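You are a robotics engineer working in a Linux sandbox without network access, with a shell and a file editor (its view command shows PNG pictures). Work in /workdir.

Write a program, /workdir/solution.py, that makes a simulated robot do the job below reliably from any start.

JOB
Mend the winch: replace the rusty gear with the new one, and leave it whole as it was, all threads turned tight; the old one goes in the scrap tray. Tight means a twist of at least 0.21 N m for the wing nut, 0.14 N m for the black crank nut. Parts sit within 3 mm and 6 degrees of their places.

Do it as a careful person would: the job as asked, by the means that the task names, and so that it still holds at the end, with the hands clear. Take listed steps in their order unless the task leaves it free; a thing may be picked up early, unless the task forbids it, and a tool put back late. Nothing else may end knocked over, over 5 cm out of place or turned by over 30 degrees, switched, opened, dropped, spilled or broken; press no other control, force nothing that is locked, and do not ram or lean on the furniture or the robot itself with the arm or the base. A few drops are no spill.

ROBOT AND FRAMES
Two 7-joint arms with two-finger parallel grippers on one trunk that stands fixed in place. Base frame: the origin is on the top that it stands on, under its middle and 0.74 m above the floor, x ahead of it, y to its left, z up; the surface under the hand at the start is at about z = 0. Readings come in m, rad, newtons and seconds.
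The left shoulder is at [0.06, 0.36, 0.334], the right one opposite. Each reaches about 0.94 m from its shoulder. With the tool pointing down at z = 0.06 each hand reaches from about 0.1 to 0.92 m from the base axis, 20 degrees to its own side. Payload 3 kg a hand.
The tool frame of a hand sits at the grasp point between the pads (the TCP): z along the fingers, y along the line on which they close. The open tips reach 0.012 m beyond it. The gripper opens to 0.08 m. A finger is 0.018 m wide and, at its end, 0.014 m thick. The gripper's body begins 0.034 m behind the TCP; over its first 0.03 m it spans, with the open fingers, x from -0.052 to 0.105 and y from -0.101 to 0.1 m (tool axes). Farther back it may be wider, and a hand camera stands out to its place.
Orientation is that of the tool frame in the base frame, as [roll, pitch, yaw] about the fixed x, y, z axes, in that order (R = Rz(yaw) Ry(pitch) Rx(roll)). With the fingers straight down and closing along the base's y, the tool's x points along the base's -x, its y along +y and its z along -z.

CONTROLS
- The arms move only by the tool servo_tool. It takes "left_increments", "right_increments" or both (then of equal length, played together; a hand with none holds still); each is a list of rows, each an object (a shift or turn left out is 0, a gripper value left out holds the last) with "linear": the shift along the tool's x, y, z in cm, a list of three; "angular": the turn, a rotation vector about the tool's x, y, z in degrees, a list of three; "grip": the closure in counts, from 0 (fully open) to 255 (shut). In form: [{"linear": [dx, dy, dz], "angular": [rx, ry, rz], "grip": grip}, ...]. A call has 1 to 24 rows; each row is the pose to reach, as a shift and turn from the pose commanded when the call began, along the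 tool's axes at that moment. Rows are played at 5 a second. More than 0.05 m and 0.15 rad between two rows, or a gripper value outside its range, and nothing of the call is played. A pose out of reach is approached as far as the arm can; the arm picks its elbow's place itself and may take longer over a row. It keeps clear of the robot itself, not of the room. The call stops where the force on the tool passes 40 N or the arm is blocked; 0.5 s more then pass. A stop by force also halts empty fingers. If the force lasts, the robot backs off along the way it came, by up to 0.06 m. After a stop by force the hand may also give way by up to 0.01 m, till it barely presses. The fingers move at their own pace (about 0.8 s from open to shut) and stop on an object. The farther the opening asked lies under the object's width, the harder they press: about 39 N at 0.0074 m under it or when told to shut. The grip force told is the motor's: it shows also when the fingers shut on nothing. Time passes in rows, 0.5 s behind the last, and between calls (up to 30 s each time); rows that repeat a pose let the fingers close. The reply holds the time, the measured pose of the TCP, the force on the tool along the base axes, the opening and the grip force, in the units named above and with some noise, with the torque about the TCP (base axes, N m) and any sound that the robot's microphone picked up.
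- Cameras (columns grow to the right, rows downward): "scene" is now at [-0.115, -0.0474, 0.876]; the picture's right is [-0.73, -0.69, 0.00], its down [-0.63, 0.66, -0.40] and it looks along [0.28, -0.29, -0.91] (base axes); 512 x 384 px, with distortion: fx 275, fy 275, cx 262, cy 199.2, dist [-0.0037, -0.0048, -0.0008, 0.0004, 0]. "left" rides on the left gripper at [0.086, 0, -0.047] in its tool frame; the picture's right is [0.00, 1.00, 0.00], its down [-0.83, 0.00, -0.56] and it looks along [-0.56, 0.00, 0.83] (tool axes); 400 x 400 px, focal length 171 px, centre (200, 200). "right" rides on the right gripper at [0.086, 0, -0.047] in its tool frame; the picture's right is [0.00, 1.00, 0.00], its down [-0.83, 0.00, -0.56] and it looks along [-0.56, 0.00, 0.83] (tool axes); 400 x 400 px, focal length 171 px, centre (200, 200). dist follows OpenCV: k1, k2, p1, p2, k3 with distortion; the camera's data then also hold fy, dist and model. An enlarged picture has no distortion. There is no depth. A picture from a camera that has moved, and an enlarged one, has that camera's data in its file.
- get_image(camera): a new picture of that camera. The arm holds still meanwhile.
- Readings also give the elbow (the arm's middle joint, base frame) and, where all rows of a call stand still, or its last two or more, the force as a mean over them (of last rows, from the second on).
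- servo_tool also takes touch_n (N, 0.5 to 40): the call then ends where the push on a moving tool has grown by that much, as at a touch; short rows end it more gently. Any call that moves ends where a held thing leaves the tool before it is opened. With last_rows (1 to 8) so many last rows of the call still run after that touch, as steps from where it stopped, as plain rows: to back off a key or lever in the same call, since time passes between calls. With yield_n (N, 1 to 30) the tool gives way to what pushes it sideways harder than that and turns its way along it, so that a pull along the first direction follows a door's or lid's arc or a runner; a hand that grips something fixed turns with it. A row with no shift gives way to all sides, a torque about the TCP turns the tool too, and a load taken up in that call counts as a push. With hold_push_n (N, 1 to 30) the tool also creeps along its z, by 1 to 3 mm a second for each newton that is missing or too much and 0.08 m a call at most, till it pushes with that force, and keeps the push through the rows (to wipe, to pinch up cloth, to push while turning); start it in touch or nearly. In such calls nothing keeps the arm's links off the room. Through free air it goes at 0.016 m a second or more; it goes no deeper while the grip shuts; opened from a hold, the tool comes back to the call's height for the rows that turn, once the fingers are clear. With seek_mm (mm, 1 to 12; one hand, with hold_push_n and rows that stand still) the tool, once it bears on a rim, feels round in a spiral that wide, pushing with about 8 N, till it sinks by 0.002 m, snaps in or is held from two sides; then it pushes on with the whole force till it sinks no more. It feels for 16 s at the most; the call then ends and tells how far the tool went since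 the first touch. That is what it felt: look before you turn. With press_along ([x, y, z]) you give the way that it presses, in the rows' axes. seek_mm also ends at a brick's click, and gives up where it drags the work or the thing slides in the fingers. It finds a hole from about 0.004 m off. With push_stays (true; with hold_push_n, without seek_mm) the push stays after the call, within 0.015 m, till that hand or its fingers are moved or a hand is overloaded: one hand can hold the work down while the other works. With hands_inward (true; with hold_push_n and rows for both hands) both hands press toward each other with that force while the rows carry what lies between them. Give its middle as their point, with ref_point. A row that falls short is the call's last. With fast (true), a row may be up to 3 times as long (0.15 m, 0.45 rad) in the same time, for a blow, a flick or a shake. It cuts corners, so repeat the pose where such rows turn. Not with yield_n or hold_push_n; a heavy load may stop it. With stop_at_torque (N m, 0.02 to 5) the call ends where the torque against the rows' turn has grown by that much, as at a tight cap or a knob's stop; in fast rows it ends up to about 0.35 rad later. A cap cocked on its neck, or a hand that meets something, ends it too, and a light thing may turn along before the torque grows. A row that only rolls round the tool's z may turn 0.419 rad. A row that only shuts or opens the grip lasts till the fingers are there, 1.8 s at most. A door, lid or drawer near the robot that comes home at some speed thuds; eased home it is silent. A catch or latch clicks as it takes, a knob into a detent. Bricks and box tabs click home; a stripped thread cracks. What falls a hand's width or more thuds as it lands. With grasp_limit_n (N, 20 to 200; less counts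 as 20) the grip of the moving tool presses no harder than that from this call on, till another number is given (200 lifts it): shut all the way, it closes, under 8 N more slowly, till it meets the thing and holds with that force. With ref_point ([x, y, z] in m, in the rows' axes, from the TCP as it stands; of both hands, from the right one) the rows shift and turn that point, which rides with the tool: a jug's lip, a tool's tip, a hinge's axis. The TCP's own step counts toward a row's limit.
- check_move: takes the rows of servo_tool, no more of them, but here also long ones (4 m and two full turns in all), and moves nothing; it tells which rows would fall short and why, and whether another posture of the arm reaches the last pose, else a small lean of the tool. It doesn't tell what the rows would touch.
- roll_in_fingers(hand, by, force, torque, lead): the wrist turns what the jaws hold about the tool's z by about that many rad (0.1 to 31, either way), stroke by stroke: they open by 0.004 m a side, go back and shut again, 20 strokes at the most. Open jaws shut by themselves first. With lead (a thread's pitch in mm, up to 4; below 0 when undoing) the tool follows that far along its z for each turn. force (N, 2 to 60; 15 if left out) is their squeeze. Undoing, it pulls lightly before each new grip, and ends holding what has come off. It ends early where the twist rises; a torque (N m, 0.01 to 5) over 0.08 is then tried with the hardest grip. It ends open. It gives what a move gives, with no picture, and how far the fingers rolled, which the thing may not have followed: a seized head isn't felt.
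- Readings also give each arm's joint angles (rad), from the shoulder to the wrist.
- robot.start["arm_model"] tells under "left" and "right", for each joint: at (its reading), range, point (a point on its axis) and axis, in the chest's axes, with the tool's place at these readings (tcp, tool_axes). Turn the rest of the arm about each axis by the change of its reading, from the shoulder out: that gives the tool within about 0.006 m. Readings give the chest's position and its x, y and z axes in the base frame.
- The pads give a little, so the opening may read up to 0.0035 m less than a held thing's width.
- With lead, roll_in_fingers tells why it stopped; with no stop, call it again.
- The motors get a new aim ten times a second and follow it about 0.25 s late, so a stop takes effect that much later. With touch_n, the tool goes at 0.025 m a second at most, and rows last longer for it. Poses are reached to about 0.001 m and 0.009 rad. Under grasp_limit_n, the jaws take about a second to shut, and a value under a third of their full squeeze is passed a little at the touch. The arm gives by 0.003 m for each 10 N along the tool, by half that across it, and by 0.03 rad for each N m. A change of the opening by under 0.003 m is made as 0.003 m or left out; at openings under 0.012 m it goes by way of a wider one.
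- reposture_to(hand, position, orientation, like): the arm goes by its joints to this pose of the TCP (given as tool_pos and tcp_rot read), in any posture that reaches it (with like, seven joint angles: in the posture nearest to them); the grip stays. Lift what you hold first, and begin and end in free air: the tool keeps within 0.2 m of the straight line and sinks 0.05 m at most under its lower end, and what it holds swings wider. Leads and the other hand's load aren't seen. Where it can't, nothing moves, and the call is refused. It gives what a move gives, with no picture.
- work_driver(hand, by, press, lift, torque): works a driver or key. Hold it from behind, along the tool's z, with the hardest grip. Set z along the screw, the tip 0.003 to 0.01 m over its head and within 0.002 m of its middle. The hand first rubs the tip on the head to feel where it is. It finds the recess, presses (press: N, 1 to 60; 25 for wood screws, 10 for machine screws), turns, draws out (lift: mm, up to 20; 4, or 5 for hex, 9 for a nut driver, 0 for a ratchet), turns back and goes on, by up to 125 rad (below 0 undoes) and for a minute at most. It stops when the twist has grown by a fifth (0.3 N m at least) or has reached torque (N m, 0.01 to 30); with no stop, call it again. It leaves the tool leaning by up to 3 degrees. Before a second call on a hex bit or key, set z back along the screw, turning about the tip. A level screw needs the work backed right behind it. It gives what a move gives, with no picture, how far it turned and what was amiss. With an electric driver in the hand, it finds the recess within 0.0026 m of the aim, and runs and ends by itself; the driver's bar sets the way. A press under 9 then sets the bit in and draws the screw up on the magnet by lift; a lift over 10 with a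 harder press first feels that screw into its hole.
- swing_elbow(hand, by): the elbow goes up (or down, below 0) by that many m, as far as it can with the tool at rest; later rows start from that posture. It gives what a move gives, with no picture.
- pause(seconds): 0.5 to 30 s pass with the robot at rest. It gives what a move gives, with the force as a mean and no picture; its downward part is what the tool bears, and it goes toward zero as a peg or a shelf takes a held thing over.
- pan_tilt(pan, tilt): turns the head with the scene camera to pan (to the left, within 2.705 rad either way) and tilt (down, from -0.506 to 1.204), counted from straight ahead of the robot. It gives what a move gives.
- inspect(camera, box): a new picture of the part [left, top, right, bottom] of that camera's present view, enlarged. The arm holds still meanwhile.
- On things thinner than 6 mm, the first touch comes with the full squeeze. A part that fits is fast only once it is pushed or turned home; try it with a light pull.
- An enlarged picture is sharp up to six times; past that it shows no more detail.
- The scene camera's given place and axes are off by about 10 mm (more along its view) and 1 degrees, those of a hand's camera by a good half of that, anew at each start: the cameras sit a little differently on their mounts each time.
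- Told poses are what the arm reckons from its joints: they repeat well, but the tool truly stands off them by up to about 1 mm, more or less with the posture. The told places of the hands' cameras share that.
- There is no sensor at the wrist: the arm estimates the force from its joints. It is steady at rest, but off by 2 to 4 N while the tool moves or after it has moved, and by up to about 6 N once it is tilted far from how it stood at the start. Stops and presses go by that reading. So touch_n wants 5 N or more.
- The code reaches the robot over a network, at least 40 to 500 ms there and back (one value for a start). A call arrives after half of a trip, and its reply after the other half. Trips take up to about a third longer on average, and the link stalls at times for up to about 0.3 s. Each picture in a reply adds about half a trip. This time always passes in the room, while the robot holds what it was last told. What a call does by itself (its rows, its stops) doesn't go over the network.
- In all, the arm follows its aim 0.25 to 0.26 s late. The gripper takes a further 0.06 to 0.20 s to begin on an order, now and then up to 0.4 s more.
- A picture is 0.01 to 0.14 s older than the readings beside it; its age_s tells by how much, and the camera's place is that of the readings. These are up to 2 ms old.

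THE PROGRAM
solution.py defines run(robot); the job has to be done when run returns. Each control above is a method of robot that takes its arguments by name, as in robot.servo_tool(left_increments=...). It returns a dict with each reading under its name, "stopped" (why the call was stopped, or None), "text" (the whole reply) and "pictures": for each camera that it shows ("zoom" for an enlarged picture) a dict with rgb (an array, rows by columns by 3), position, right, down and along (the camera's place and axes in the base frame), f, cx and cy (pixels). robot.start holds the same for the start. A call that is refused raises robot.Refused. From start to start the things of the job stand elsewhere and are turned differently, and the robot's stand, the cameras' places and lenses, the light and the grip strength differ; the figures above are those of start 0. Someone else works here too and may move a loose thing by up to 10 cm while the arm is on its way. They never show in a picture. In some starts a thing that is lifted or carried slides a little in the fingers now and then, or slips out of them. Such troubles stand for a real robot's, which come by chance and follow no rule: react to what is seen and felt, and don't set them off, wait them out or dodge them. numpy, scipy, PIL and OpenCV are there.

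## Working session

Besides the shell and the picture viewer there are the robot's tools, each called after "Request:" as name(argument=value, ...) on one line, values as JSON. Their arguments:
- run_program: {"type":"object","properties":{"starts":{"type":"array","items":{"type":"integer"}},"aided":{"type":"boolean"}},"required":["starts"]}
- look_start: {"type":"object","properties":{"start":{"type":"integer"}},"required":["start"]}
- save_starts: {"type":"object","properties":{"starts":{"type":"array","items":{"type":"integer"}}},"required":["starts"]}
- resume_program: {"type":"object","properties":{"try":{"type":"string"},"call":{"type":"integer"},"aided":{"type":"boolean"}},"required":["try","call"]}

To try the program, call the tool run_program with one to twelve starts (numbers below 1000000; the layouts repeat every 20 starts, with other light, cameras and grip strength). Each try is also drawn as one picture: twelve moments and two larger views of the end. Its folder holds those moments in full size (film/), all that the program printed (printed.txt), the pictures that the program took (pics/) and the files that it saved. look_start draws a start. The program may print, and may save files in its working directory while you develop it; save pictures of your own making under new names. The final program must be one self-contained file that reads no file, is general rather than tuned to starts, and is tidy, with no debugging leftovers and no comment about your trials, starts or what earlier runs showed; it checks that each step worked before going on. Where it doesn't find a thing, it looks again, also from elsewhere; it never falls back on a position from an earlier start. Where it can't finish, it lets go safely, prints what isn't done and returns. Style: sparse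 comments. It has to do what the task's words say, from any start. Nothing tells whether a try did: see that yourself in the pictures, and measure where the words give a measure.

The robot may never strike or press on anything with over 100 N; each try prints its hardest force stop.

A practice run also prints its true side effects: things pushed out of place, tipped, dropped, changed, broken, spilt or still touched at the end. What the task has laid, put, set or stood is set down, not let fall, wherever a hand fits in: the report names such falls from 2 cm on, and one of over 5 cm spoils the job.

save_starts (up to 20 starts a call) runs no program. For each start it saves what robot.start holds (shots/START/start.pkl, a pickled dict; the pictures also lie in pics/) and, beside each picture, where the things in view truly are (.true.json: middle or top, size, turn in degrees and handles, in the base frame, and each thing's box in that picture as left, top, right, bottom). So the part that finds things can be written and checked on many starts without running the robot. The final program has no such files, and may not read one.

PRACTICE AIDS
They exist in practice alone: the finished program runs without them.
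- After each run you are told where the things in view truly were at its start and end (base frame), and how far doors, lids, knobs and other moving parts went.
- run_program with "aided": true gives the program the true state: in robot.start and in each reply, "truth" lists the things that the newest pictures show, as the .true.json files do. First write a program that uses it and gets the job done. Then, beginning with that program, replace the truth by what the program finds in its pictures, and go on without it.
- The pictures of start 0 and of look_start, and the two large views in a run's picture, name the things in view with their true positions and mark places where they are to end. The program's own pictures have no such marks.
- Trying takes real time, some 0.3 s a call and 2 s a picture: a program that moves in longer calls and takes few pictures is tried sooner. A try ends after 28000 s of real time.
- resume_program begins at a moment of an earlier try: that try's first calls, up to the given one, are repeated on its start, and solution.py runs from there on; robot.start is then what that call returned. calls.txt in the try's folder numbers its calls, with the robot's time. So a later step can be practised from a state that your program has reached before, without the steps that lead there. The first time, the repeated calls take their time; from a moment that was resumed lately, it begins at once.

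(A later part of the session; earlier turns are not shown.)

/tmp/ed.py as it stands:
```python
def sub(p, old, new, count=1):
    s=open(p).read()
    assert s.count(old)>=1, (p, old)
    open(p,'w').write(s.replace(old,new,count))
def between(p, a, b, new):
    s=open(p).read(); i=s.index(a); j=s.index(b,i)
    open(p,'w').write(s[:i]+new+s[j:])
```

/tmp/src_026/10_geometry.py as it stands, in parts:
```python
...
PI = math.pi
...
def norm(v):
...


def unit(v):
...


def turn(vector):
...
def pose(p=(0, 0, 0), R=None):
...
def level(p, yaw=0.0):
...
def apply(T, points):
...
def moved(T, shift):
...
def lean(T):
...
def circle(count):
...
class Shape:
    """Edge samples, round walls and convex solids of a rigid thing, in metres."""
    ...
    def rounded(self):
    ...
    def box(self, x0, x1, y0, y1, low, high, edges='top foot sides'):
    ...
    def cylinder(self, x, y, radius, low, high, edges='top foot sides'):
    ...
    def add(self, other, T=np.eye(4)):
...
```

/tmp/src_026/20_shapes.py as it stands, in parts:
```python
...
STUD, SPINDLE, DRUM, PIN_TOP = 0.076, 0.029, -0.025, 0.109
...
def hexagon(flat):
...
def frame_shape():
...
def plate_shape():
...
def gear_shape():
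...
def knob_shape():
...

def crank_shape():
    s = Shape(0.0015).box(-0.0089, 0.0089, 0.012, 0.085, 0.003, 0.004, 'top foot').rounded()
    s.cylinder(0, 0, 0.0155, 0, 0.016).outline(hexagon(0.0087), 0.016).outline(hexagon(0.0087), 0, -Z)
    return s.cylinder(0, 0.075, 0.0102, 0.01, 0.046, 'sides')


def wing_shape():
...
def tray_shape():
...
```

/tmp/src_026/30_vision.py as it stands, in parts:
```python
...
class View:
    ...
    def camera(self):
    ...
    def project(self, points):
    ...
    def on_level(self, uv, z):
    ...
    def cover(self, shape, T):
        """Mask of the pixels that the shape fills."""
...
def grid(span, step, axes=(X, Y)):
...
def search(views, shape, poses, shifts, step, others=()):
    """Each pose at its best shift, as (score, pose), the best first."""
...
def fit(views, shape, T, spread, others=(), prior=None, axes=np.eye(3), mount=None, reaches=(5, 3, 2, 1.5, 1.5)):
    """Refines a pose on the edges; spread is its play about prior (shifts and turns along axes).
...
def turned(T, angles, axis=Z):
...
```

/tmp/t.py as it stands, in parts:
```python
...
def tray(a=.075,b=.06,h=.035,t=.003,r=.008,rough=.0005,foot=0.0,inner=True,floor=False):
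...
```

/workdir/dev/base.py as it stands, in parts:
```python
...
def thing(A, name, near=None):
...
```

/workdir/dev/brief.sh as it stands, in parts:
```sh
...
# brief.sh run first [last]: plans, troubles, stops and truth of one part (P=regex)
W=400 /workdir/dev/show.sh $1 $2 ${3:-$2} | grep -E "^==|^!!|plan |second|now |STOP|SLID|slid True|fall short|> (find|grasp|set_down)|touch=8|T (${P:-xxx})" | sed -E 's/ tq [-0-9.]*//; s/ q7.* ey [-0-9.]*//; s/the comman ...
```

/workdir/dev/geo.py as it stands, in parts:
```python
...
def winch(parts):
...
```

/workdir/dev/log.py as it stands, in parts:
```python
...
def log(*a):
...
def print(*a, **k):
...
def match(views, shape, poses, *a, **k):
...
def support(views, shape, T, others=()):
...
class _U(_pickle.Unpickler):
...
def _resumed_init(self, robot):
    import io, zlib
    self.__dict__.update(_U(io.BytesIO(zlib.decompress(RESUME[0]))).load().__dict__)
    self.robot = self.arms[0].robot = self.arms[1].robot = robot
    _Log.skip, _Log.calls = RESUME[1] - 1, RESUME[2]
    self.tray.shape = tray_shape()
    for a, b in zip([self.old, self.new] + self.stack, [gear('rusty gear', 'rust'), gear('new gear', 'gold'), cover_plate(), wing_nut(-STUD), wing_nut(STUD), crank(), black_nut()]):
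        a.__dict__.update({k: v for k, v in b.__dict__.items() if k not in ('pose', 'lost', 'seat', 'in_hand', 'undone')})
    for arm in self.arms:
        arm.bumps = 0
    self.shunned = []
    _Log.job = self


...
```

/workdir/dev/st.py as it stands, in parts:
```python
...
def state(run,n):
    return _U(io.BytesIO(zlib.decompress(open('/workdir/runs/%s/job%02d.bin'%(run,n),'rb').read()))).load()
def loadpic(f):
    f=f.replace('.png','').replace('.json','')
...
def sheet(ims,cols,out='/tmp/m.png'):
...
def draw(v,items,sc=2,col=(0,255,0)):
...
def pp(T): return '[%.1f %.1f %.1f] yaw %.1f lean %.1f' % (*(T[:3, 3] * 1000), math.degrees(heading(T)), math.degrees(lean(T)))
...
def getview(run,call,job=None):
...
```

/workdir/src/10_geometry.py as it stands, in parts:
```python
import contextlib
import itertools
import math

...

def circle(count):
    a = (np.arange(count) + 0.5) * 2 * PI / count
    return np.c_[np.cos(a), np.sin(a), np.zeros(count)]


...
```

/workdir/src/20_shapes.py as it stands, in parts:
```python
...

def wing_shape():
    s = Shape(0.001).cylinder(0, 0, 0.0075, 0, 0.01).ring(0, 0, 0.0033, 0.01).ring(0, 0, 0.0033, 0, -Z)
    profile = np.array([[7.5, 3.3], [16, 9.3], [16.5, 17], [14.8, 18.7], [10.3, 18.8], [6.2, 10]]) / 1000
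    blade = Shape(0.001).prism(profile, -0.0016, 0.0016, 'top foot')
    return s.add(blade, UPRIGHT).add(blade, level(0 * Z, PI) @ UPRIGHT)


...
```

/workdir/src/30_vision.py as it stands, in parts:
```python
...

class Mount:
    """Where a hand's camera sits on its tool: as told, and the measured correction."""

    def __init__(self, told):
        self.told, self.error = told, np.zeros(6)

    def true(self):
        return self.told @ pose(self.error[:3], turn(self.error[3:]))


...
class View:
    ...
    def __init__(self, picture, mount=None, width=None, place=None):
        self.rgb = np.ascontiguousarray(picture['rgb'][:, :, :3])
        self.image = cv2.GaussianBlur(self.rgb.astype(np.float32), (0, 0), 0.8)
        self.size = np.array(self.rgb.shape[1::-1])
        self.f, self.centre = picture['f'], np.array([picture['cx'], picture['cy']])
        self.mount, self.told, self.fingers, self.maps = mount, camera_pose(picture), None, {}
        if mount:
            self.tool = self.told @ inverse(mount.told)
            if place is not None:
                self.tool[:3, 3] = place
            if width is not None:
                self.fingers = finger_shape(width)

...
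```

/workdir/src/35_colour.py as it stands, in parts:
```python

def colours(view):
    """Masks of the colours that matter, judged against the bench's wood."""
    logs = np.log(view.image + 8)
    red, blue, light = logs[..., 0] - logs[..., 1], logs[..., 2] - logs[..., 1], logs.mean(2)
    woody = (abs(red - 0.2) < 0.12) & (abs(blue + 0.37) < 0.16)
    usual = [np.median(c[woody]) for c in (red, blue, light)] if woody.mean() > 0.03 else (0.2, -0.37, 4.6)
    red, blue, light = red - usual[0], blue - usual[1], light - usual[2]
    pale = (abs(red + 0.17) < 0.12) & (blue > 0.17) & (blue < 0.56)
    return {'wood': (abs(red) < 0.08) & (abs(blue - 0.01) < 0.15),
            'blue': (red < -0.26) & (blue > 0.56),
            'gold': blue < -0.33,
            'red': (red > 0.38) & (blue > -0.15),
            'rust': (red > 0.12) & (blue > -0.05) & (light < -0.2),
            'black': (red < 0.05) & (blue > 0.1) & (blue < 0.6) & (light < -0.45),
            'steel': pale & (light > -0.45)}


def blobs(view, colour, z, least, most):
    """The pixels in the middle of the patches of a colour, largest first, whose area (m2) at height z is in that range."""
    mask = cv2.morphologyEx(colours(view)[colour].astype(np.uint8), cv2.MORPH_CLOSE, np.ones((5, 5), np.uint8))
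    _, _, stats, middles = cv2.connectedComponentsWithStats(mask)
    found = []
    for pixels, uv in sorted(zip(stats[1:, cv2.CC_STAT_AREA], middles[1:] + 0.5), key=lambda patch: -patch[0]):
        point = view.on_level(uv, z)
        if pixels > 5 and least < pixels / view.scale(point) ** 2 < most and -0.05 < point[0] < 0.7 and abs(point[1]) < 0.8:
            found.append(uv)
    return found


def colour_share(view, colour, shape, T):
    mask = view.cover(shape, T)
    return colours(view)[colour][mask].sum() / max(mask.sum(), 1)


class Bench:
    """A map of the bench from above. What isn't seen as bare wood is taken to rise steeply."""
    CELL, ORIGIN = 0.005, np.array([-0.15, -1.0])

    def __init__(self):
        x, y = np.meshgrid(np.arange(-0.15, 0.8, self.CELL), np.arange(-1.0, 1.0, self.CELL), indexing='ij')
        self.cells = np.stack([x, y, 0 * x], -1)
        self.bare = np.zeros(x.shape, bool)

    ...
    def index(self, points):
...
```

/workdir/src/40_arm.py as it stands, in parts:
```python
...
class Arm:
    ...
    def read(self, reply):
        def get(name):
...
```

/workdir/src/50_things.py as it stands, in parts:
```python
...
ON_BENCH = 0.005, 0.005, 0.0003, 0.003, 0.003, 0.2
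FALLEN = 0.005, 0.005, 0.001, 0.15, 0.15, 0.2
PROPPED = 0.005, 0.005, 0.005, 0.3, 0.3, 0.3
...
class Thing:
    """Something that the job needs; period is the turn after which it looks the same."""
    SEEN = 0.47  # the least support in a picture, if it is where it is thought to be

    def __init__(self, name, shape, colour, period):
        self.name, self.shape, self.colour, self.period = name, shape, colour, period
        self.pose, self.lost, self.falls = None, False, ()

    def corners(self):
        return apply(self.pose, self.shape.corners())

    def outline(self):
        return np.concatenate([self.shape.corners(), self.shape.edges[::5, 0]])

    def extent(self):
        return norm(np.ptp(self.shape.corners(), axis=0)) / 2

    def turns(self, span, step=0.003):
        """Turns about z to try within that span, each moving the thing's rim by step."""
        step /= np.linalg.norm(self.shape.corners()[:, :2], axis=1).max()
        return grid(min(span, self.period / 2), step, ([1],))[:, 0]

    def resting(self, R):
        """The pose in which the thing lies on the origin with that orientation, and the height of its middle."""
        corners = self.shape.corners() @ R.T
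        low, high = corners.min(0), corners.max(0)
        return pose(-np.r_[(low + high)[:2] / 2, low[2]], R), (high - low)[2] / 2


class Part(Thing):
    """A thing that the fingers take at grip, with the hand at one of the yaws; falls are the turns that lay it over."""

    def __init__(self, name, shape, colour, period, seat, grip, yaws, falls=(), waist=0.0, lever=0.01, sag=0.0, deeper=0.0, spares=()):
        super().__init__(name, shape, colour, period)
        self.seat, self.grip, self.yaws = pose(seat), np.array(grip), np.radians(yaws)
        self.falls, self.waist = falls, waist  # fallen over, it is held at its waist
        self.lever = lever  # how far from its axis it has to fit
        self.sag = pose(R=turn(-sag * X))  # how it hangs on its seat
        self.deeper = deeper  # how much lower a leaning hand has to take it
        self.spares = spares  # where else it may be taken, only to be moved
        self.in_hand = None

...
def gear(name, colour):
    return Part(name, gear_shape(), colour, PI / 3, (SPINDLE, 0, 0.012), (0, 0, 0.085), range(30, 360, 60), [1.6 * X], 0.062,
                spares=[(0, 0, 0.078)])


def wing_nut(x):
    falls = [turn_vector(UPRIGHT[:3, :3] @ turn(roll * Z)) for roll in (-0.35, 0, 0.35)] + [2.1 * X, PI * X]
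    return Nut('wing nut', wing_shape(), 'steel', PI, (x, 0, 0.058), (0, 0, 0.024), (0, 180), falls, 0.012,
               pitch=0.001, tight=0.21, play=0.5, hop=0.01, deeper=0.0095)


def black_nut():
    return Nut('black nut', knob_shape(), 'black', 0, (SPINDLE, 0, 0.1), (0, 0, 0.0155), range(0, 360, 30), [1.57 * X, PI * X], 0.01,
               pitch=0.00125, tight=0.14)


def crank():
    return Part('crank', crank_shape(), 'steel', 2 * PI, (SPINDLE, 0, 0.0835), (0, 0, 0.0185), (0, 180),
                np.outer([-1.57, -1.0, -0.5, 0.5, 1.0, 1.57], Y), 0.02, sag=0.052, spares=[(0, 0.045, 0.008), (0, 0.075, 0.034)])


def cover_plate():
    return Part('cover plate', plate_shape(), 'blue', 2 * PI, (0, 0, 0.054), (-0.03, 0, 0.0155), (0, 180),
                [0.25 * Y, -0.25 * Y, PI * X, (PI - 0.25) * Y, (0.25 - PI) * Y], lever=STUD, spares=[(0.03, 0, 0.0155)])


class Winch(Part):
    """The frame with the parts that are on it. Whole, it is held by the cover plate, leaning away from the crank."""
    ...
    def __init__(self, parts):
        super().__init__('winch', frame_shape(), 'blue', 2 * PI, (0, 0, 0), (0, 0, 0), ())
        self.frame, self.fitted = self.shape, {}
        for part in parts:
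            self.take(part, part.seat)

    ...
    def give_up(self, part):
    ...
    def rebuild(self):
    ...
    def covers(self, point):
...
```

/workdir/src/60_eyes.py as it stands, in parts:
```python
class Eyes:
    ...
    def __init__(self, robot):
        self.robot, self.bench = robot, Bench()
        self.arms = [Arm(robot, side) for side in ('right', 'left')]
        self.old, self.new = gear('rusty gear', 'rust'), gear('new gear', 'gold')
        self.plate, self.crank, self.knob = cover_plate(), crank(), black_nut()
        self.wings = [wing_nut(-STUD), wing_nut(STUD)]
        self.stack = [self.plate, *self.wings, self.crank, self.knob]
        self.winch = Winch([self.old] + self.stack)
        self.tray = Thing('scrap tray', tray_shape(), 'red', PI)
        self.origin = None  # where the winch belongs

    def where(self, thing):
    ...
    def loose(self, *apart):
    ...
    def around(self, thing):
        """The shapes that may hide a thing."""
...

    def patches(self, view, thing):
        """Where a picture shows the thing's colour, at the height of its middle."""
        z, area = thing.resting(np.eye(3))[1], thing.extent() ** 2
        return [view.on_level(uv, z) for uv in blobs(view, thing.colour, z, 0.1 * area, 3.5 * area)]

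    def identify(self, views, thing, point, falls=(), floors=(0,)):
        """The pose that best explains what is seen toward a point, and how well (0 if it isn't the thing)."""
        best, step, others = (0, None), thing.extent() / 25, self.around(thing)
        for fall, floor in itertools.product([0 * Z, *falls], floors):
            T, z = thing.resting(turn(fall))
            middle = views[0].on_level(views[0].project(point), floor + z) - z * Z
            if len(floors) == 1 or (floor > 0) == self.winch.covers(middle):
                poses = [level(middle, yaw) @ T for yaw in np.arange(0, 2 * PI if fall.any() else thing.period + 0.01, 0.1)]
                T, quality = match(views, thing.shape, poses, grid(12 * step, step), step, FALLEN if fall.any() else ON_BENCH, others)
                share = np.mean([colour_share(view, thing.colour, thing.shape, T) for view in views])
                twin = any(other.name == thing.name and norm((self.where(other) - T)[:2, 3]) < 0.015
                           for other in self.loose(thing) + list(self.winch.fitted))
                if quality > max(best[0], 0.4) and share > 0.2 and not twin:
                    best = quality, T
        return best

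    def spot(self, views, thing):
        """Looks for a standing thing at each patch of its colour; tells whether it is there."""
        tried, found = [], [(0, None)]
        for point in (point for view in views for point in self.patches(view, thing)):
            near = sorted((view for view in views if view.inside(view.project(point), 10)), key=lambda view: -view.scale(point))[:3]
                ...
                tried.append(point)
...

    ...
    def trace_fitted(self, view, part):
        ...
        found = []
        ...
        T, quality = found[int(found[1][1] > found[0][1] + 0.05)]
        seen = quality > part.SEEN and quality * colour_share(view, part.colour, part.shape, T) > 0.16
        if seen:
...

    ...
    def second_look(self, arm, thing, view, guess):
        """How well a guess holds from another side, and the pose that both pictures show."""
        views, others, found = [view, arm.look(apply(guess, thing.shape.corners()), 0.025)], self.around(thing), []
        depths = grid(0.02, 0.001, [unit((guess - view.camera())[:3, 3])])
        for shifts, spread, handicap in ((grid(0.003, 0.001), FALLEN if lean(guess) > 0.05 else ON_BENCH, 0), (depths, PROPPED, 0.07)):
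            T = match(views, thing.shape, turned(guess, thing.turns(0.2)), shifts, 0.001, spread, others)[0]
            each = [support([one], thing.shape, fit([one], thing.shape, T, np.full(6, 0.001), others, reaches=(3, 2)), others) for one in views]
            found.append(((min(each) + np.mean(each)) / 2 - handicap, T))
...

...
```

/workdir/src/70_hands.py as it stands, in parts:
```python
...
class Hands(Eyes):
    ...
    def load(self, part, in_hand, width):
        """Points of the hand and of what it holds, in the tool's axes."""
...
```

```bash
cd /workdir && python3 - <<'EOF'
import sys; sys.path.insert(0,'/tmp')
from ed import *
sub('src/50_things.py', '''    def __init__(self, name, shape, colour, period):
        self.name, self.shape, self.colour, self.period = name, shape, colour, period
        self.pose, self.lost, self.falls = None, False, ()
''', '''    def __init__(self, name, shape, colour, period, mark=None):
        self.name, self.shape, self.colour, self.period = name, shape, colour, period
        self.mark = mark or shape  # the piece that has the colour
        self.pose, self.lost, self.falls = None, False, ()
''')
sub('src/50_things.py', '''    def extent(self):
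        return norm(np.ptp(self.shape.corners(), axis=0)) / 2
''', '''    def extent(self):
        return norm(np.ptp(self.shape.corners(), axis=0)) / 2
''')
sub('src/50_things.py', '''        """The pose in which the thing lies on the origin with that orientation, and the height of its middle."""
        corners = self.shape.corners() @ R.T
        low, high = corners.min(0), corners.max(0)
        return pose(-np.r_[(low + high)[:2] / 2, low[2]], R), (high - low)[2] / 2
''', '''        """The pose in which the thing lies on the origin with that orientation, and where its mark is then."""
        corners = self.shape.corners() @ R.T
        T = pose(-np.r_[centre(corners)[:2], corners[:, 2].min()], R)
        return T, centre(apply(T, self.mark.corners()))
''')
sub('src/50_things.py', "sag=0.0, deeper=0.0, spares=()):\n        super().__init__(name, shape, colour, period)", "sag=0.0, deeper=0.0, spares=(), mark=None):\n        super().__init__(name, shape, colour, period, mark)")
sub('src/50_things.py', "crank_shape(), 'steel', 2 * PI", "crank_shape(), 'black', 2 * PI")
sub('src/50_things.py', "(0, 0.075, 0.034)])", "(0, 0.075, 0.034)], mark=handle_shape())")
sub('src/10_geometry.py', "def circle(count):", "def centre(points):\n    return (points.min(0) + points.max(0)) / 2\n\n\ndef circle(count):")
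sub('src/20_shapes.py', "def crank_shape():", "def handle_shape():\n    return Shape(0.0015).cylinder(0, 0.075, 0.0102, 0.01, 0.046, 'sides')\n\n\ndef crank_shape():")
sub('src/20_shapes.py', "    return s.cylinder(0, 0.075, 0.0102, 0.01, 0.046, 'sides')", "    return s.add(handle_shape())")
between('src/60_eyes.py', "    def patches(self", "    def spot(self", '''    def patches(self, view, thing):
        """Where a picture shows the thing's colour, at the height of its mark."""
        z, area = thing.resting(np.eye(3))[1][2], norm(np.ptp(thing.mark.corners(), axis=0) / 2) ** 2
        return [view.on_level(uv, z) for uv in blobs(view, thing.colour, z, 0.1 * area, 3.5 * area)]

    def identify(self, views, thing, point, falls=(), floors=(0,)):
        """The pose that best explains the patch seen toward a point, and how well (0 if it isn't the thing)."""
        best, step, others = (0, None), thing.extent() / 25, self.around(thing)
        for fall, floor in itertools.product([0 * Z, *falls], floors):
            T, mark = thing.resting(turn(fall))
            middle = views[0].on_level(views[0].project(point), floor + mark[2])
            if len(floors) == 1 or (floor > 0) == self.winch.covers(middle):
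                poses = [level(middle, yaw) @ moved(T, -mark) for yaw in np.arange(0, 2 * PI if fall.any() else thing.period + 0.01, 0.1)]
                T, quality = match(views, thing.shape, poses, grid(12 * step, step), step, FALLEN if fall.any() else ON_BENCH, others)
                share = np.mean([colour_share(view, thing.colour, thing.mark, T) for view in views])
                twin = any(other.name == thing.name and norm((self.where(other) - T)[:2, 3]) < 0.015
                           for other in self.loose(thing) + list(self.winch.fitted))
                if quality > max(best[0], 0.4) and share > 0.2 and not twin:
                    best = quality, T
        return best

''')
sub('src/60_eyes.py', "colour_share(view, part.colour, part.shape, T)", "colour_share(view, part.colour, part.mark, T)")
between('src/60_eyes.py', "        depths = grid(0.02", "            each = [support", '''        middle = centre(apply(guess, thing.shape.corners()))
        tipped = [pose(middle, turn(tilt)) @ moved(guess, -middle) for tilt in grid(0.32, 0.08, view.camera()[:3, :2].T)]
        lying = turned(guess, thing.turns(0.2)), grid(0.003, 0.001), FALLEN if lean(guess) > 0.05 else ON_BENCH, 0
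        propped = tipped, grid(0.025, 0.001, [unit(middle - view.camera()[:3, 3])]), PROPPED, 0.07
        for poses, shifts, spread, handicap in (lying, propped):
            T = match(views, thing.shape, poses, shifts, 0.001, spread, others)[0]
''')
EOF
grep -n "resting(" src/*.py | grep -v "arm.resting\|def resting"
cat > /tmp/f.py <<'EOF'
import sys; sys.path.insert(0,'/workdir/dev')
from st import *
import time
run='049_start233'
job=state(run,5); c=job.crank; job.winch.give_up(c); c.lost=True
c.__dict__.update({k:v for k,v in crank().__dict__.items() if k not in ('pose','lost','seat')})
job.winch.pose=level([.2134,.0838,0],math.radians(-80.4))
class A:
    def look(s,*a): return s.v
a=A()
ims=[]
for k,k2 in ((132,145),(143,134)):
    v=getview(run,k,job); a.v=getview(run,k2,job)
    for p in job.patches(v,c):
        t=time.time(); q,T=job.identify([v],c,p,c.falls,(0,0.009,0.058)); print(k,p.round(3),round(q,2),T is not None and pp(T),round(time.time()-t,1))
        if T is not None:
            t=time.time(); q,T=job.second_look(a,c,v,T); print('   second',round(q,2),pp(T),round(time.time()-t,1),centre(apply(T,c.shape.corners())))
            if q>.4: ims+=[cv2.resize(draw(w,[(c.shape,T)]),(800,800)) for w in (a.v,)]
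sheet(ims,len(ims))
EOF
python3 /tmp/f.py
```

```text
src/50_things.py:91:        return [self.resting(turn(-angle * self.toppling()) @ self.pose[:3, :3])[0] for angle in angles]
src/60_eyes.py:35:        z, area = thing.resting(np.eye(3))[1][2], norm(np.ptp(thing.mark.corners(), axis=0) / 2) ** 2
src/60_eyes.py:42:            T, mark = thing.resting(turn(fall))
132 [0.252 0.101 0.028] 0.56 [176.9 143.4 16.3] yaw -101.2 lean 30.9 6.1
   second 0.41 [176.9 142.6 16.3] yaw -100.6 lean 31.1 0.9 [0.2103 0.1261 0.0361]
132 [0.055 0.013 0.028] 0.6 [-18.7 -5.5 12.8] yaw -102.1 lean 57.5 2.7
   second 0.13 [-17.2 -3.0 12.8] yaw -107.4 lean 55.1 0.8 [ 0.0218 -0.006   0.0236]
132 [0.305 0.118 0.028] 0.61 [231.7 147.4 7.3] yaw -109.2 lean 28.8 3.2
   second 0.32 [231.7 147.3 7.3] yaw -109.2 lean 28.6 1.0 [0.2642 0.127  0.0258]
132 [0.219 0.018 0.028] 0 False 6.6
132 [0.289 0.202 0.028] 0 False 3.1
132 [ 0.237 -0.01   0.028] 0 False 3.2
132 [0.19  0.088 0.028] 0 False 6.4
132 [0.213 0.094 0.028] 0 False 6.2
143 [0.308 0.126 0.028] 0.57 [230.8 149.2 15.2] yaw -123.4 lean 90.5 3.0
   second 0.51 [231.3 149.1 15.2] yaw -120.5 lean 89.9 1.0 [0.273  0.137  0.0152]
143 [0.291 0.211 0.028] 0.54 [362.5 239.9 12.8] yaw 121.9 lean 59.4 2.6
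   second 0.4 [361.0 237.2 12.8] yaw 115.0 lean 59.3 0.9 [0.3208 0.2288 0.0212]
143 [0.06  0.019 0.028] 0.76 [-8.5 -49.4 15.2] yaw -67.9 lean 92.3 2.8
   second 0.19 [-6.6 -51.3 15.2] yaw -66.4 lean 92.4 0.8 [ 0.0215 -0.0162  0.0149]
143 [0.254 0.151 0.028] 0.72 [187.2 97.4 7.3] yaw -39.5 lean 30.3 2.0
   second 0.39 [187.0 99.3 7.3] yaw -32.7 lean 31.3 0.8 [0.2148 0.1269 0.026 ]
143 [0.237 0.061 0.028] 0.54 [171.6 126.7 21.8] yaw -137.4 lean 58.6 6.3
   second 0.38 [172.8 128.7 7.1] yaw -140.0 lean 41.2 0.9 [0.2049 0.1074 0.0279]
143 [0.198 0.026 0.028] 0 False 6.2
```

View /tmp/m.png

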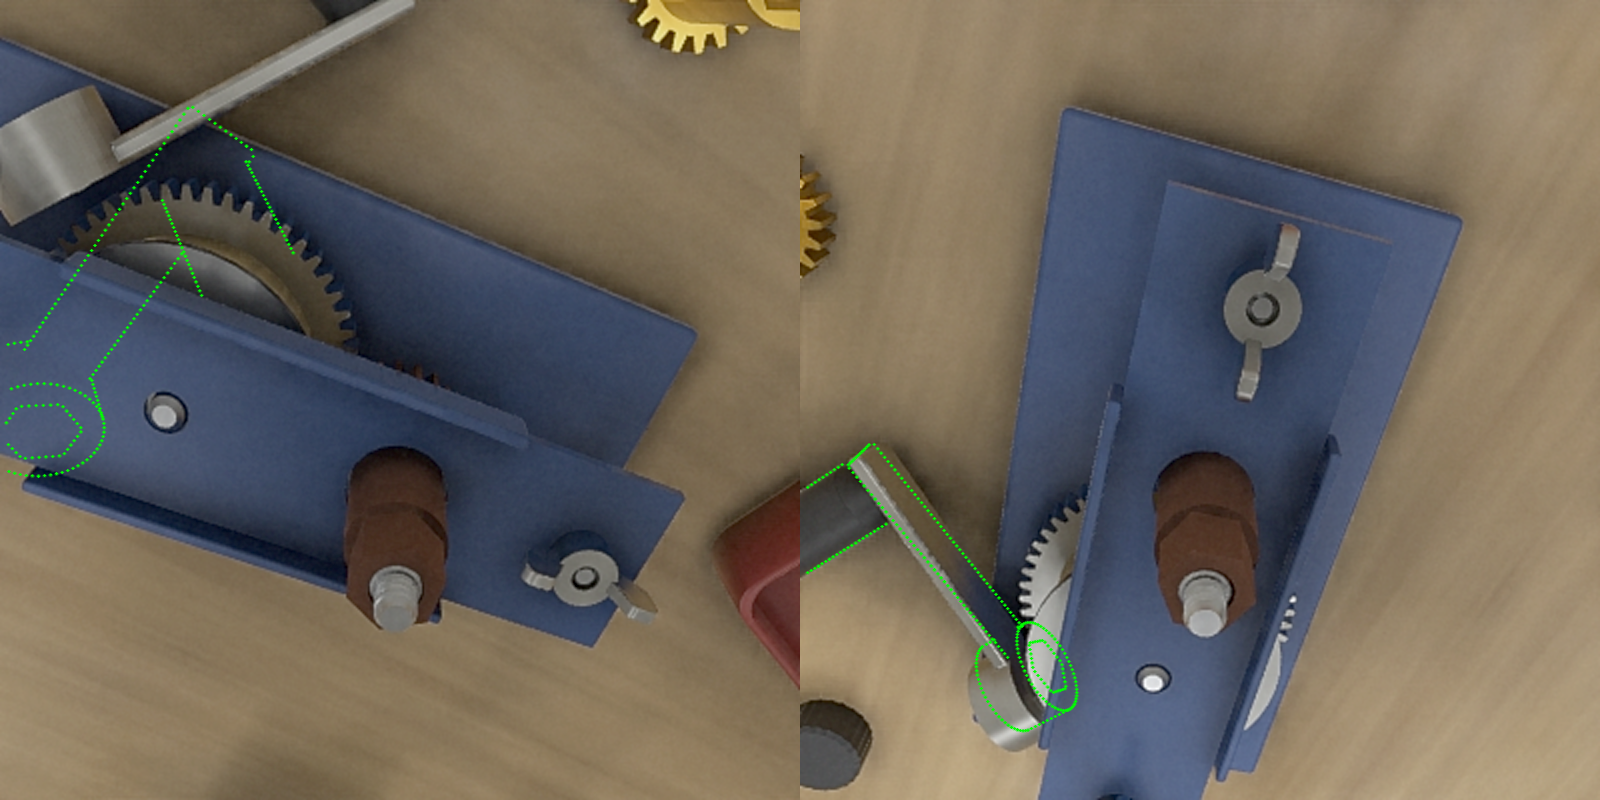

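```bash
cd /workdir && cat > /tmp/slips.py <<'EOF'
import glob,re,os
n=0
for r in sorted(glob.glob('/workdir/runs/0[2-9]*')):
    if not os.path.exists(r+'/log.txt'): continue
    L=open(r+'/log.txt').read().split('\n')
    if not any(l.startswith('== step 1 ') for l in L): continue
    n+=1
    step=0; last=''
    for i,l in enumerate(L):
        if l.startswith('== step'): step=l.split()[2]
        if l.startswith('   > '): last=l.split()[1]
        m=re.search(r'Trying again: the (.*) slipped',l)
        if m:
            key={'crank':'winch crank','black nut':'black crank nut','cover plate':'winch cover plate'}.get(m[1],m[1])
            t=[x for x in L[i:i+60] if x.strip().startswith('T '+key)]
            z=re.search(r'\[([-\d. ]+)\]',[x for x in L[:i] if 'servo_tool' in x][-1])[1]
            print(os.path.basename(r),step,m[1],last,z,'->',t[0].strip()[len(key)+3:][:80] if t else '', '|', 'OK' if any('is mended' in x for x in L) else 'stop')
print(n)
EOF
python3 /tmp/slips.py
```

```text
026_start116 12 wing nut align 394.4 163.8 71.8 ->  | stop
034_start158 2 winch grasp 254.1 -57.9 58.5 -> frame [0.268, 0.046, 0.055] y26.0 t0 z0.0 | stop
035_start164 7 wing nut set_down 266.3 195.9 51.6 ->  | stop
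035_start164 8 cover plate set_down 253.1 -24.9 120.7 ->  | stop
040_start202 6 wing nut set_down 428.7 -542.5 51.9 -> [0.341, -0.22, 0.067] y-81.0 t0 z0.058 & [0.45, -0.548, 0.007] y-91.0 t90 z-0.00 | OK
040_start203 10 new gear set_down 347.9 52.6 119.4 -> [0.341, 0.011, 0.012] y-32.0 t94 z-0.008 | stop
040_start207 10 new gear align 260.4 7.1 117.5 -> [0.208, -0.047, 0.044] y-123.0 t0 z0.0 | OK
040_start216 5 crank trace_held 348.6 240.7 30.9 ->  | OK
049_start221 10 new gear set_down 350.4 -332.8 131.3 ->  | OK
049_start233 5 crank lift 218.9 54.2 138.0 -> [0.273, 0.148, 0.019] y-30.0 t91 z-0.006 | stop
049_start238 9 rusty gear set_down 298.2 75.1 148.2 -> [0.368, -0.445, 0.327] y-99.0 t0 z0.283 | stop
81
```

```bash
cd /workdir && python3 - <<'EOF'
import sys; sys.path.insert(0,'/tmp')
from ed import *
between('src/50_things.py', '    """Something that the job needs', '    def corners(self):', '''    """Something that the job needs: its pieces by colour, the most telling first, and the turn after which it looks the same."""
    SEEN = 0.47  # the least support in a picture, if it is where it is thought to be

    def __init__(self, name, pieces, period):
        self.name, self.pieces, self.period = name, pieces, period
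        self.shape = functools.reduce(Shape.add, pieces.values(), Shape(roughness=max(piece.roughness for piece in pieces.values())))
        self.colour, self.mark = next(iter(pieces.items()))
        self.pose, self.lost, self.falls = None, False, ()

    def coloured(self, view, T):
        """The share of it that has the right colour in a picture, if it is at that pose."""
        covers = {colour: view.cover(piece, T) for colour, piece in self.pieces.items()}
        return min(view.colours[colour][cover].sum() / max(cover.sum(), 1) for colour, cover in covers.items())

''')
sub('src/10_geometry.py', "import itertools\n", "import functools\nimport itertools\n")
sub('src/50_things.py', "def __init__(self, name, shape, colour, period, seat,", "def __init__(self, name, pieces, period, seat,")
sub('src/50_things.py', ", spares=(), mark=None):\n        super().__init__(name, shape, colour, period, mark)", ", spares=()):\n        super().__init__(name, pieces, period)")
sub('src/50_things.py', "Part(name, gear_shape(), colour,", "Part(name, {colour: gear_shape()},")
sub('src/50_things.py', "wing_shape(), 'steel',", "{'steel': wing_shape()},")
sub('src/50_things.py', "knob_shape(), 'black',", "{'black': knob_shape()},")
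sub('src/50_things.py', "crank_shape(), 'black',", "{'black': handle_shape(), 'steel': crank_shape()},")
sub('src/50_things.py', ", mark=handle_shape())", ")")
sub('src/50_things.py', "plate_shape(), 'blue',", "{'blue': plate_shape()},")
sub('src/50_things.py', "frame_shape(), 'blue',", "{'blue': frame_shape()},")
sub('src/60_eyes.py', "tray_shape(), 'red',", "{'red': tray_shape()},")
between('src/20_shapes.py', "def crank_shape():", "def wing_shape", '''def crank_shape():
    s = Shape(0.0015).box(-0.0089, 0.0089, 0.012, 0.085, ARM[0], ARM[1], 'top foot').rounded()
    return s.cylinder(0, 0, 0.0155, 0, 0.016).outline(hexagon(0.0087), 0.016).outline(hexagon(0.0087), 0, -Z)


ARM = 0.003, 0.004


''')
sub('src/60_eyes.py', '''                share = np.mean([colour_share(view, thing.colour, thing.mark, T) for view in views])
''', '''                share = np.mean([thing.coloured(view, T) for view in views])
''')
sub('src/60_eyes.py', '''                if quality > max(best[0], 0.4) and share > 0.2 and not twin:
                    best = quality, T
        return best
''', '''                if quality > 0.4 and share > 0.2 and not twin:
                    found.append((quality * share, quality, T))
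        return max(found, key=lambda entry: entry[0])[1:]
''')
sub('src/60_eyes.py', "best, step, others = (0, None), thing", "found, step, others = [(0, 0, None)], thing")
sub('src/60_eyes.py', "colour_share(view, part.colour, part.mark, T)", "part.coloured(view, T)")
between('src/35_colour.py', "def colour_share", "class Bench", "")
s=open('src/35_colour.py').read()
i=s.index('def colours(view):'); j=s.index('def blobs')
body=s[i:j]
s=s[:i]+s[j:]
s=s.replace("colours(view)[","view.colours[")
open('src/35_colour.py','w').write(s)
body=body.replace('def colours(view):','def colours(image):').replace('view.image','image')
sub('src/30_vision.py', "class Mount:", body+"class Mount:")
sub('src/30_vision.py', "        self.size = np.array(self.rgb.shape[1::-1])\n", "        self.size, self.colours = np.array(self.rgb.shape[1::-1]), colours(self.image)\n")
EOF
grep -n "colour_share\|colours(" src/*.py dev/*.py | head; head -8 src/35_colour.py
python3 - <<'EOF'
import re
p='/workdir/dev/log.py'; s=open(p).read()
s=s.replace("    self.tray.shape = tray_shape()\n","    self.tray.__dict__.update({k: v for k, v in Thing('scrap tray', {'red': tray_shape()}, PI).__dict__.items() if k not in ('pose', 'lost')})\n    self.winch.__dict__.update({k: v for k, v in Winch([]).__dict__.items() if k in ('pieces', 'colour', 'mark', 'frame')})\n")
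s=s.replace("    for arm in self.arms:\n        arm.bumps = 0\n","    self.winch.rebuild()\n    for arm in self.arms:\n        arm.bumps = 0\n")
open(p,'w').write(s)
p='/workdir/dev/st.py'; s=open(p).read()
s=s.replace("""    return _U(io.BytesIO(zlib.decompress(open('/workdir/runs/%s/job%02d.bin'%(run,n),'rb').read()))).load()
""","""    self=_U(io.BytesIO(zlib.decompress(open('/workdir/runs/%s/job%02d.bin'%(run,n),'rb').read()))).load()
    self.tray.__dict__.update({k: v for k, v in Thing('scrap tray', {'red': tray_shape()}, PI).__dict__.items() if k not in ('pose', 'lost')})
    self.winch.__dict__.update({k: v for k, v in Winch([]).__dict__.items() if k in ('pieces', 'colour', 'mark', 'frame')})
    for a, b in zip([self.old, self.new] + self.stack, [gear('rusty gear', 'rust'), gear('new gear', 'gold'), cover_plate(), wing_nut(-STUD), wing_nut(STUD), crank(), black_nut()]):
        a.__dict__.update({k: v for k, v in b.__dict__.items() if k not in ('pose', 'lost', 'seat', 'in_hand', 'undone')})
    self.winch.rebuild()
    return self
""")
open(p,'w').write(s)
EOF
cat > /tmp/g.py <<'EOF'
import sys; sys.path.insert(0,'/workdir/dev')
import st
from st import *
run='049_start233'
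job=state(run,5); c=job.crank
job.winch.pose=level([.2134,.0838,0],math.radians(-80.4))
up=getview(run,122,job)
job.winch.give_up(c); c.lost=True
vs=[getview(run,k,job) for k in (132,143,134,145,147,163)]
others=job.around(c)
T0=job.identify([vs[1]],c,np.array([.308,.126,.028]),c.falls,(0,))[1]
mid=centre(apply(T0,c.shape.corners()))
tipped=[pose(mid,turn(t))@moved(T0,-mid) for t in grid(.32,.08,vs[1].camera()[:3,:2].T)]
T,q=match(vs,c.shape,tipped,grid(.02,.001,[unit(mid-vs[1].camera()[:3,3])]),.001,PROPPED,others)
print(pp(T),q,apply(T,[0,.075,.028]),[round(support([v],c.shape,T,others),2) for v in vs])
ims=[]
for v in (vs[1],vs[4],vs[2]):
    im=draw(v,[(c.shape,T)]+others[:1],2); uv=v.project(apply(T,c.shape.corners()))*2; m=centre(uv).astype(int); h=int(np.ptp(uv,axis=0).max()/2+20)
    im=np.pad(im,((h,h),(h,h),(0,0)))[m[1]:m[1]+2*h,m[0]:m[0]+2*h]; ims.append(cv2.resize(im,(650,650)))
sheet(ims,3)
import pickle; pickle.dump(T,open('/tmp/T233.pkl','wb'))
EOF
python3 /tmp/g.py
```

```text
src/30_vision.py:9:def colours(image):
src/30_vision.py:47:        self.size, self.colours = np.array(self.rgb.shape[1::-1]), colours(self.image)


def blobs(view, colour, z, least, most):
    """The pixels in the middle of the patches of a colour, largest first, whose area (m2) at height z is in that range."""
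    mask = cv2.morphologyEx(view.colours[colour].astype(np.uint8), cv2.MORPH_CLOSE, np.ones((5, 5), np.uint8))
    _, _, stats, middles = cv2.connectedComponentsWithStats(mask)
    found = []
    for pixels, uv in sorted(zip(stats[1:, cv2.CC_STAT_AREA], middles[1:] + 0.5), key=lambda patch: -patch[0]):
[231.1 149.2 14.8] yaw -121.3 lean 89.7 0.5056015388884945 [0.3085 0.1292 0.0101] [np.float64(0.52), np.float64(0.62), np.float64(0.41), np.float64(0.53), np.float64(0.0), np.float64(0.43)]Traceback (most recent call last):
  File "/tmp/g.py", line 19, in <module>
    im=np.pad(im,((h,h),(h,h),(0,0)))[m[1]:m[1]+2*h,m[0]:m[0]+2*h]; ims.append(cv2.resize(im,(650,650)))
                                                                               ~~~~~~~~~~^^^^^^^^^^^^^^
cv2.error: OpenCV(4.12.0) /io/opencv/modules/imgproc/src/resize.cpp:4208: error: (-215:Assertion failed) !ssize.empty() in function 'resize'
```

View /tmp/m.png

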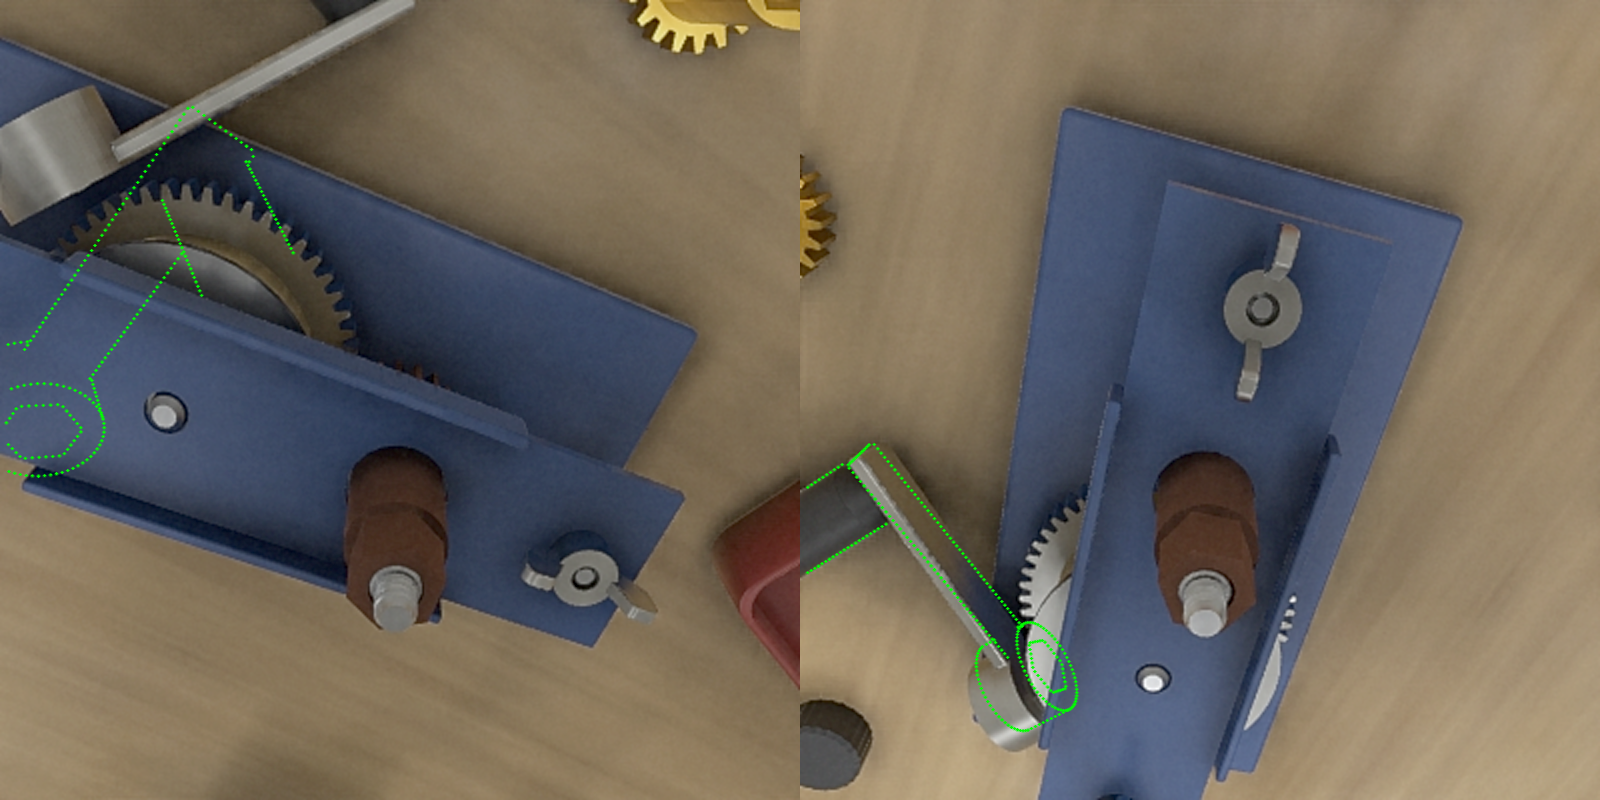

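```bash
cd /workdir && cat > /tmp/g.py <<'EOF'
import sys; sys.path.insert(0,'/workdir/dev')
import st
from st import *
run='049_start233'
job=state(run,5); c=job.crank
job.winch.pose=level([.2134,.0838,0],math.radians(-80.4))
job.winch.give_up(c); c.lost=True
vs=[getview(run,k,job) for k in (132,143,134,145,163)]
others=job.around(c)
T0=job.identify([vs[1]],c,np.array([.308,.126,.028]),c.falls,(0,))[1]
print(pp(T0))
mid=centre(apply(T0,c.shape.corners())); ray=unit(mid-vs[1].camera()[:3,3]); side=unit(np.cross(ray,X))
tipped=[pose(mid,turn(t))@moved(T0,-mid) for t in grid(.32,.08,(side,np.cross(ray,side)))]
for step in (.001,.002,.003):
  for s,T in search(vs[:2],c.shape,tipped,grid(.02,.001,[ray]),step,others)[:3]:
    F=fit(vs[:2],c.shape,T,PROPPED,others)
    print(step,round(s,2),pp(T),'->',pp(F),apply(F,[0,.075,.028]),[round(float(support([v],c.shape,F,others)),2) for v in vs])
p=vs[1].on_level(vs[1].project(T0[:3,3]),.0245); h=vs[1].on_level(vs[1].project(apply(T0,[0,.075,0])),.0102)
y=unit(h-p); z=unit(T0[:3,2]-y*(y@T0[:3,2])); T=pose(p,np.c_[np.cross(y,z),y,z])
print(pp(T),norm(h-p)); T=fit(vs,c.shape,T,PROPPED,others);print(pp(T),apply(T,[0,.075,.028]),[round(float(support([v],c.shape,T,others)),2) for v in vs])
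ims=[]
for v in (vs[1],vs[0],vs[2]):
    im=draw(v,[(c.shape,T)],2); uv=v.project(apply(T,c.shape.corners()))*2; m=centre(uv).astype(int); h=int(np.ptp(uv,axis=0).max()/2+20)
    im=np.pad(im,((h,h),(h,h),(0,0)))[m[1]:m[1]+2*h,m[0]:m[0]+2*h]; ims.append(cv2.resize(im,(650,650)))
sheet(ims,3)
import pickle; pickle.dump(T,open('/tmp/T233.pkl','wb'))
EOF
python3 /tmp/g.py
```

```text
[230.9 149.1 15.2] yaw -124.3 lean 90.6
0.001 0.67 [231.9 147.8 26.7] yaw -111.4 lean 88.3 -> [232.2 147.4 27.0] yaw -111.4 lean 89.6 [0.3085 0.1296 0.0107] [0.62, 0.72, 0.56, 0.64, 0.58]
0.001 0.65 [231.5 147.9 24.7] yaw -113.2 lean 92.0 -> [232.1 147.5 26.7] yaw -111.8 lean 89.7 [0.3085 0.1296 0.0108] [0.63, 0.72, 0.55, 0.64, 0.6]
0.001 0.63 [231.4 148.4 22.5] yaw -117.8 lean 89.5 -> [231.4 148.1 24.8] yaw -115.2 lean 89.4 [0.3082 0.129  0.0125] [0.56, 0.68, 0.37, 0.49, 0.37]
0.002 0.71 [231.9 147.8 26.7] yaw -111.4 lean 88.3 -> [232.2 147.4 27.0] yaw -111.4 lean 89.6 [0.3085 0.1296 0.0107] [0.62, 0.72, 0.56, 0.64, 0.58]
0.002 0.7 [231.5 147.9 24.7] yaw -113.2 lean 92.0 -> [232.1 147.5 26.7] yaw -111.8 lean 89.7 [0.3085 0.1296 0.0108] [0.63, 0.72, 0.55, 0.64, 0.6]
0.002 0.68 [232.0 147.6 26.0] yaw -106.7 lean 90.8 -> [232.3 147.4 26.7] yaw -105.7 lean 89.4 [0.307  0.1307 0.0031] [0.64, 0.5, 0.5, 0.61, 0.41]
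0.003 0.82 [231.4 148.3 22.8] yaw -111.4 lean 88.3 -> [231.7 148.3 22.0] yaw -109.2 lean 87.4 [0.3076 0.131  0.0033] [0.61, 0.43, 0.56, 0.59, 0.27]
0.003 0.81 [232.0 147.6 26.0] yaw -106.7 lean 90.8 -> [232.3 147.4 26.7] yaw -105.7 lean 89.4 [0.307  0.1307 0.0031] [0.64, 0.5, 0.5, 0.61, 0.41]
0.003 0.81 [231.4 148.1 23.8] yaw -113.2 lean 92.0 -> [232.1 147.7 26.3] yaw -112.2 lean 89.3 [0.3086 0.1297 0.0109] [0.63, 0.72, 0.52, 0.64, 0.6]
[233.6 147.3 24.5] yaw -113.2 lean 90.6 0.07295164380643768
[232.3 147.6 26.6] yaw -111.6 lean 89.3 [0.3086 0.1297 0.0106] [0.62, 0.72, 0.54, 0.65, 0.61]
```

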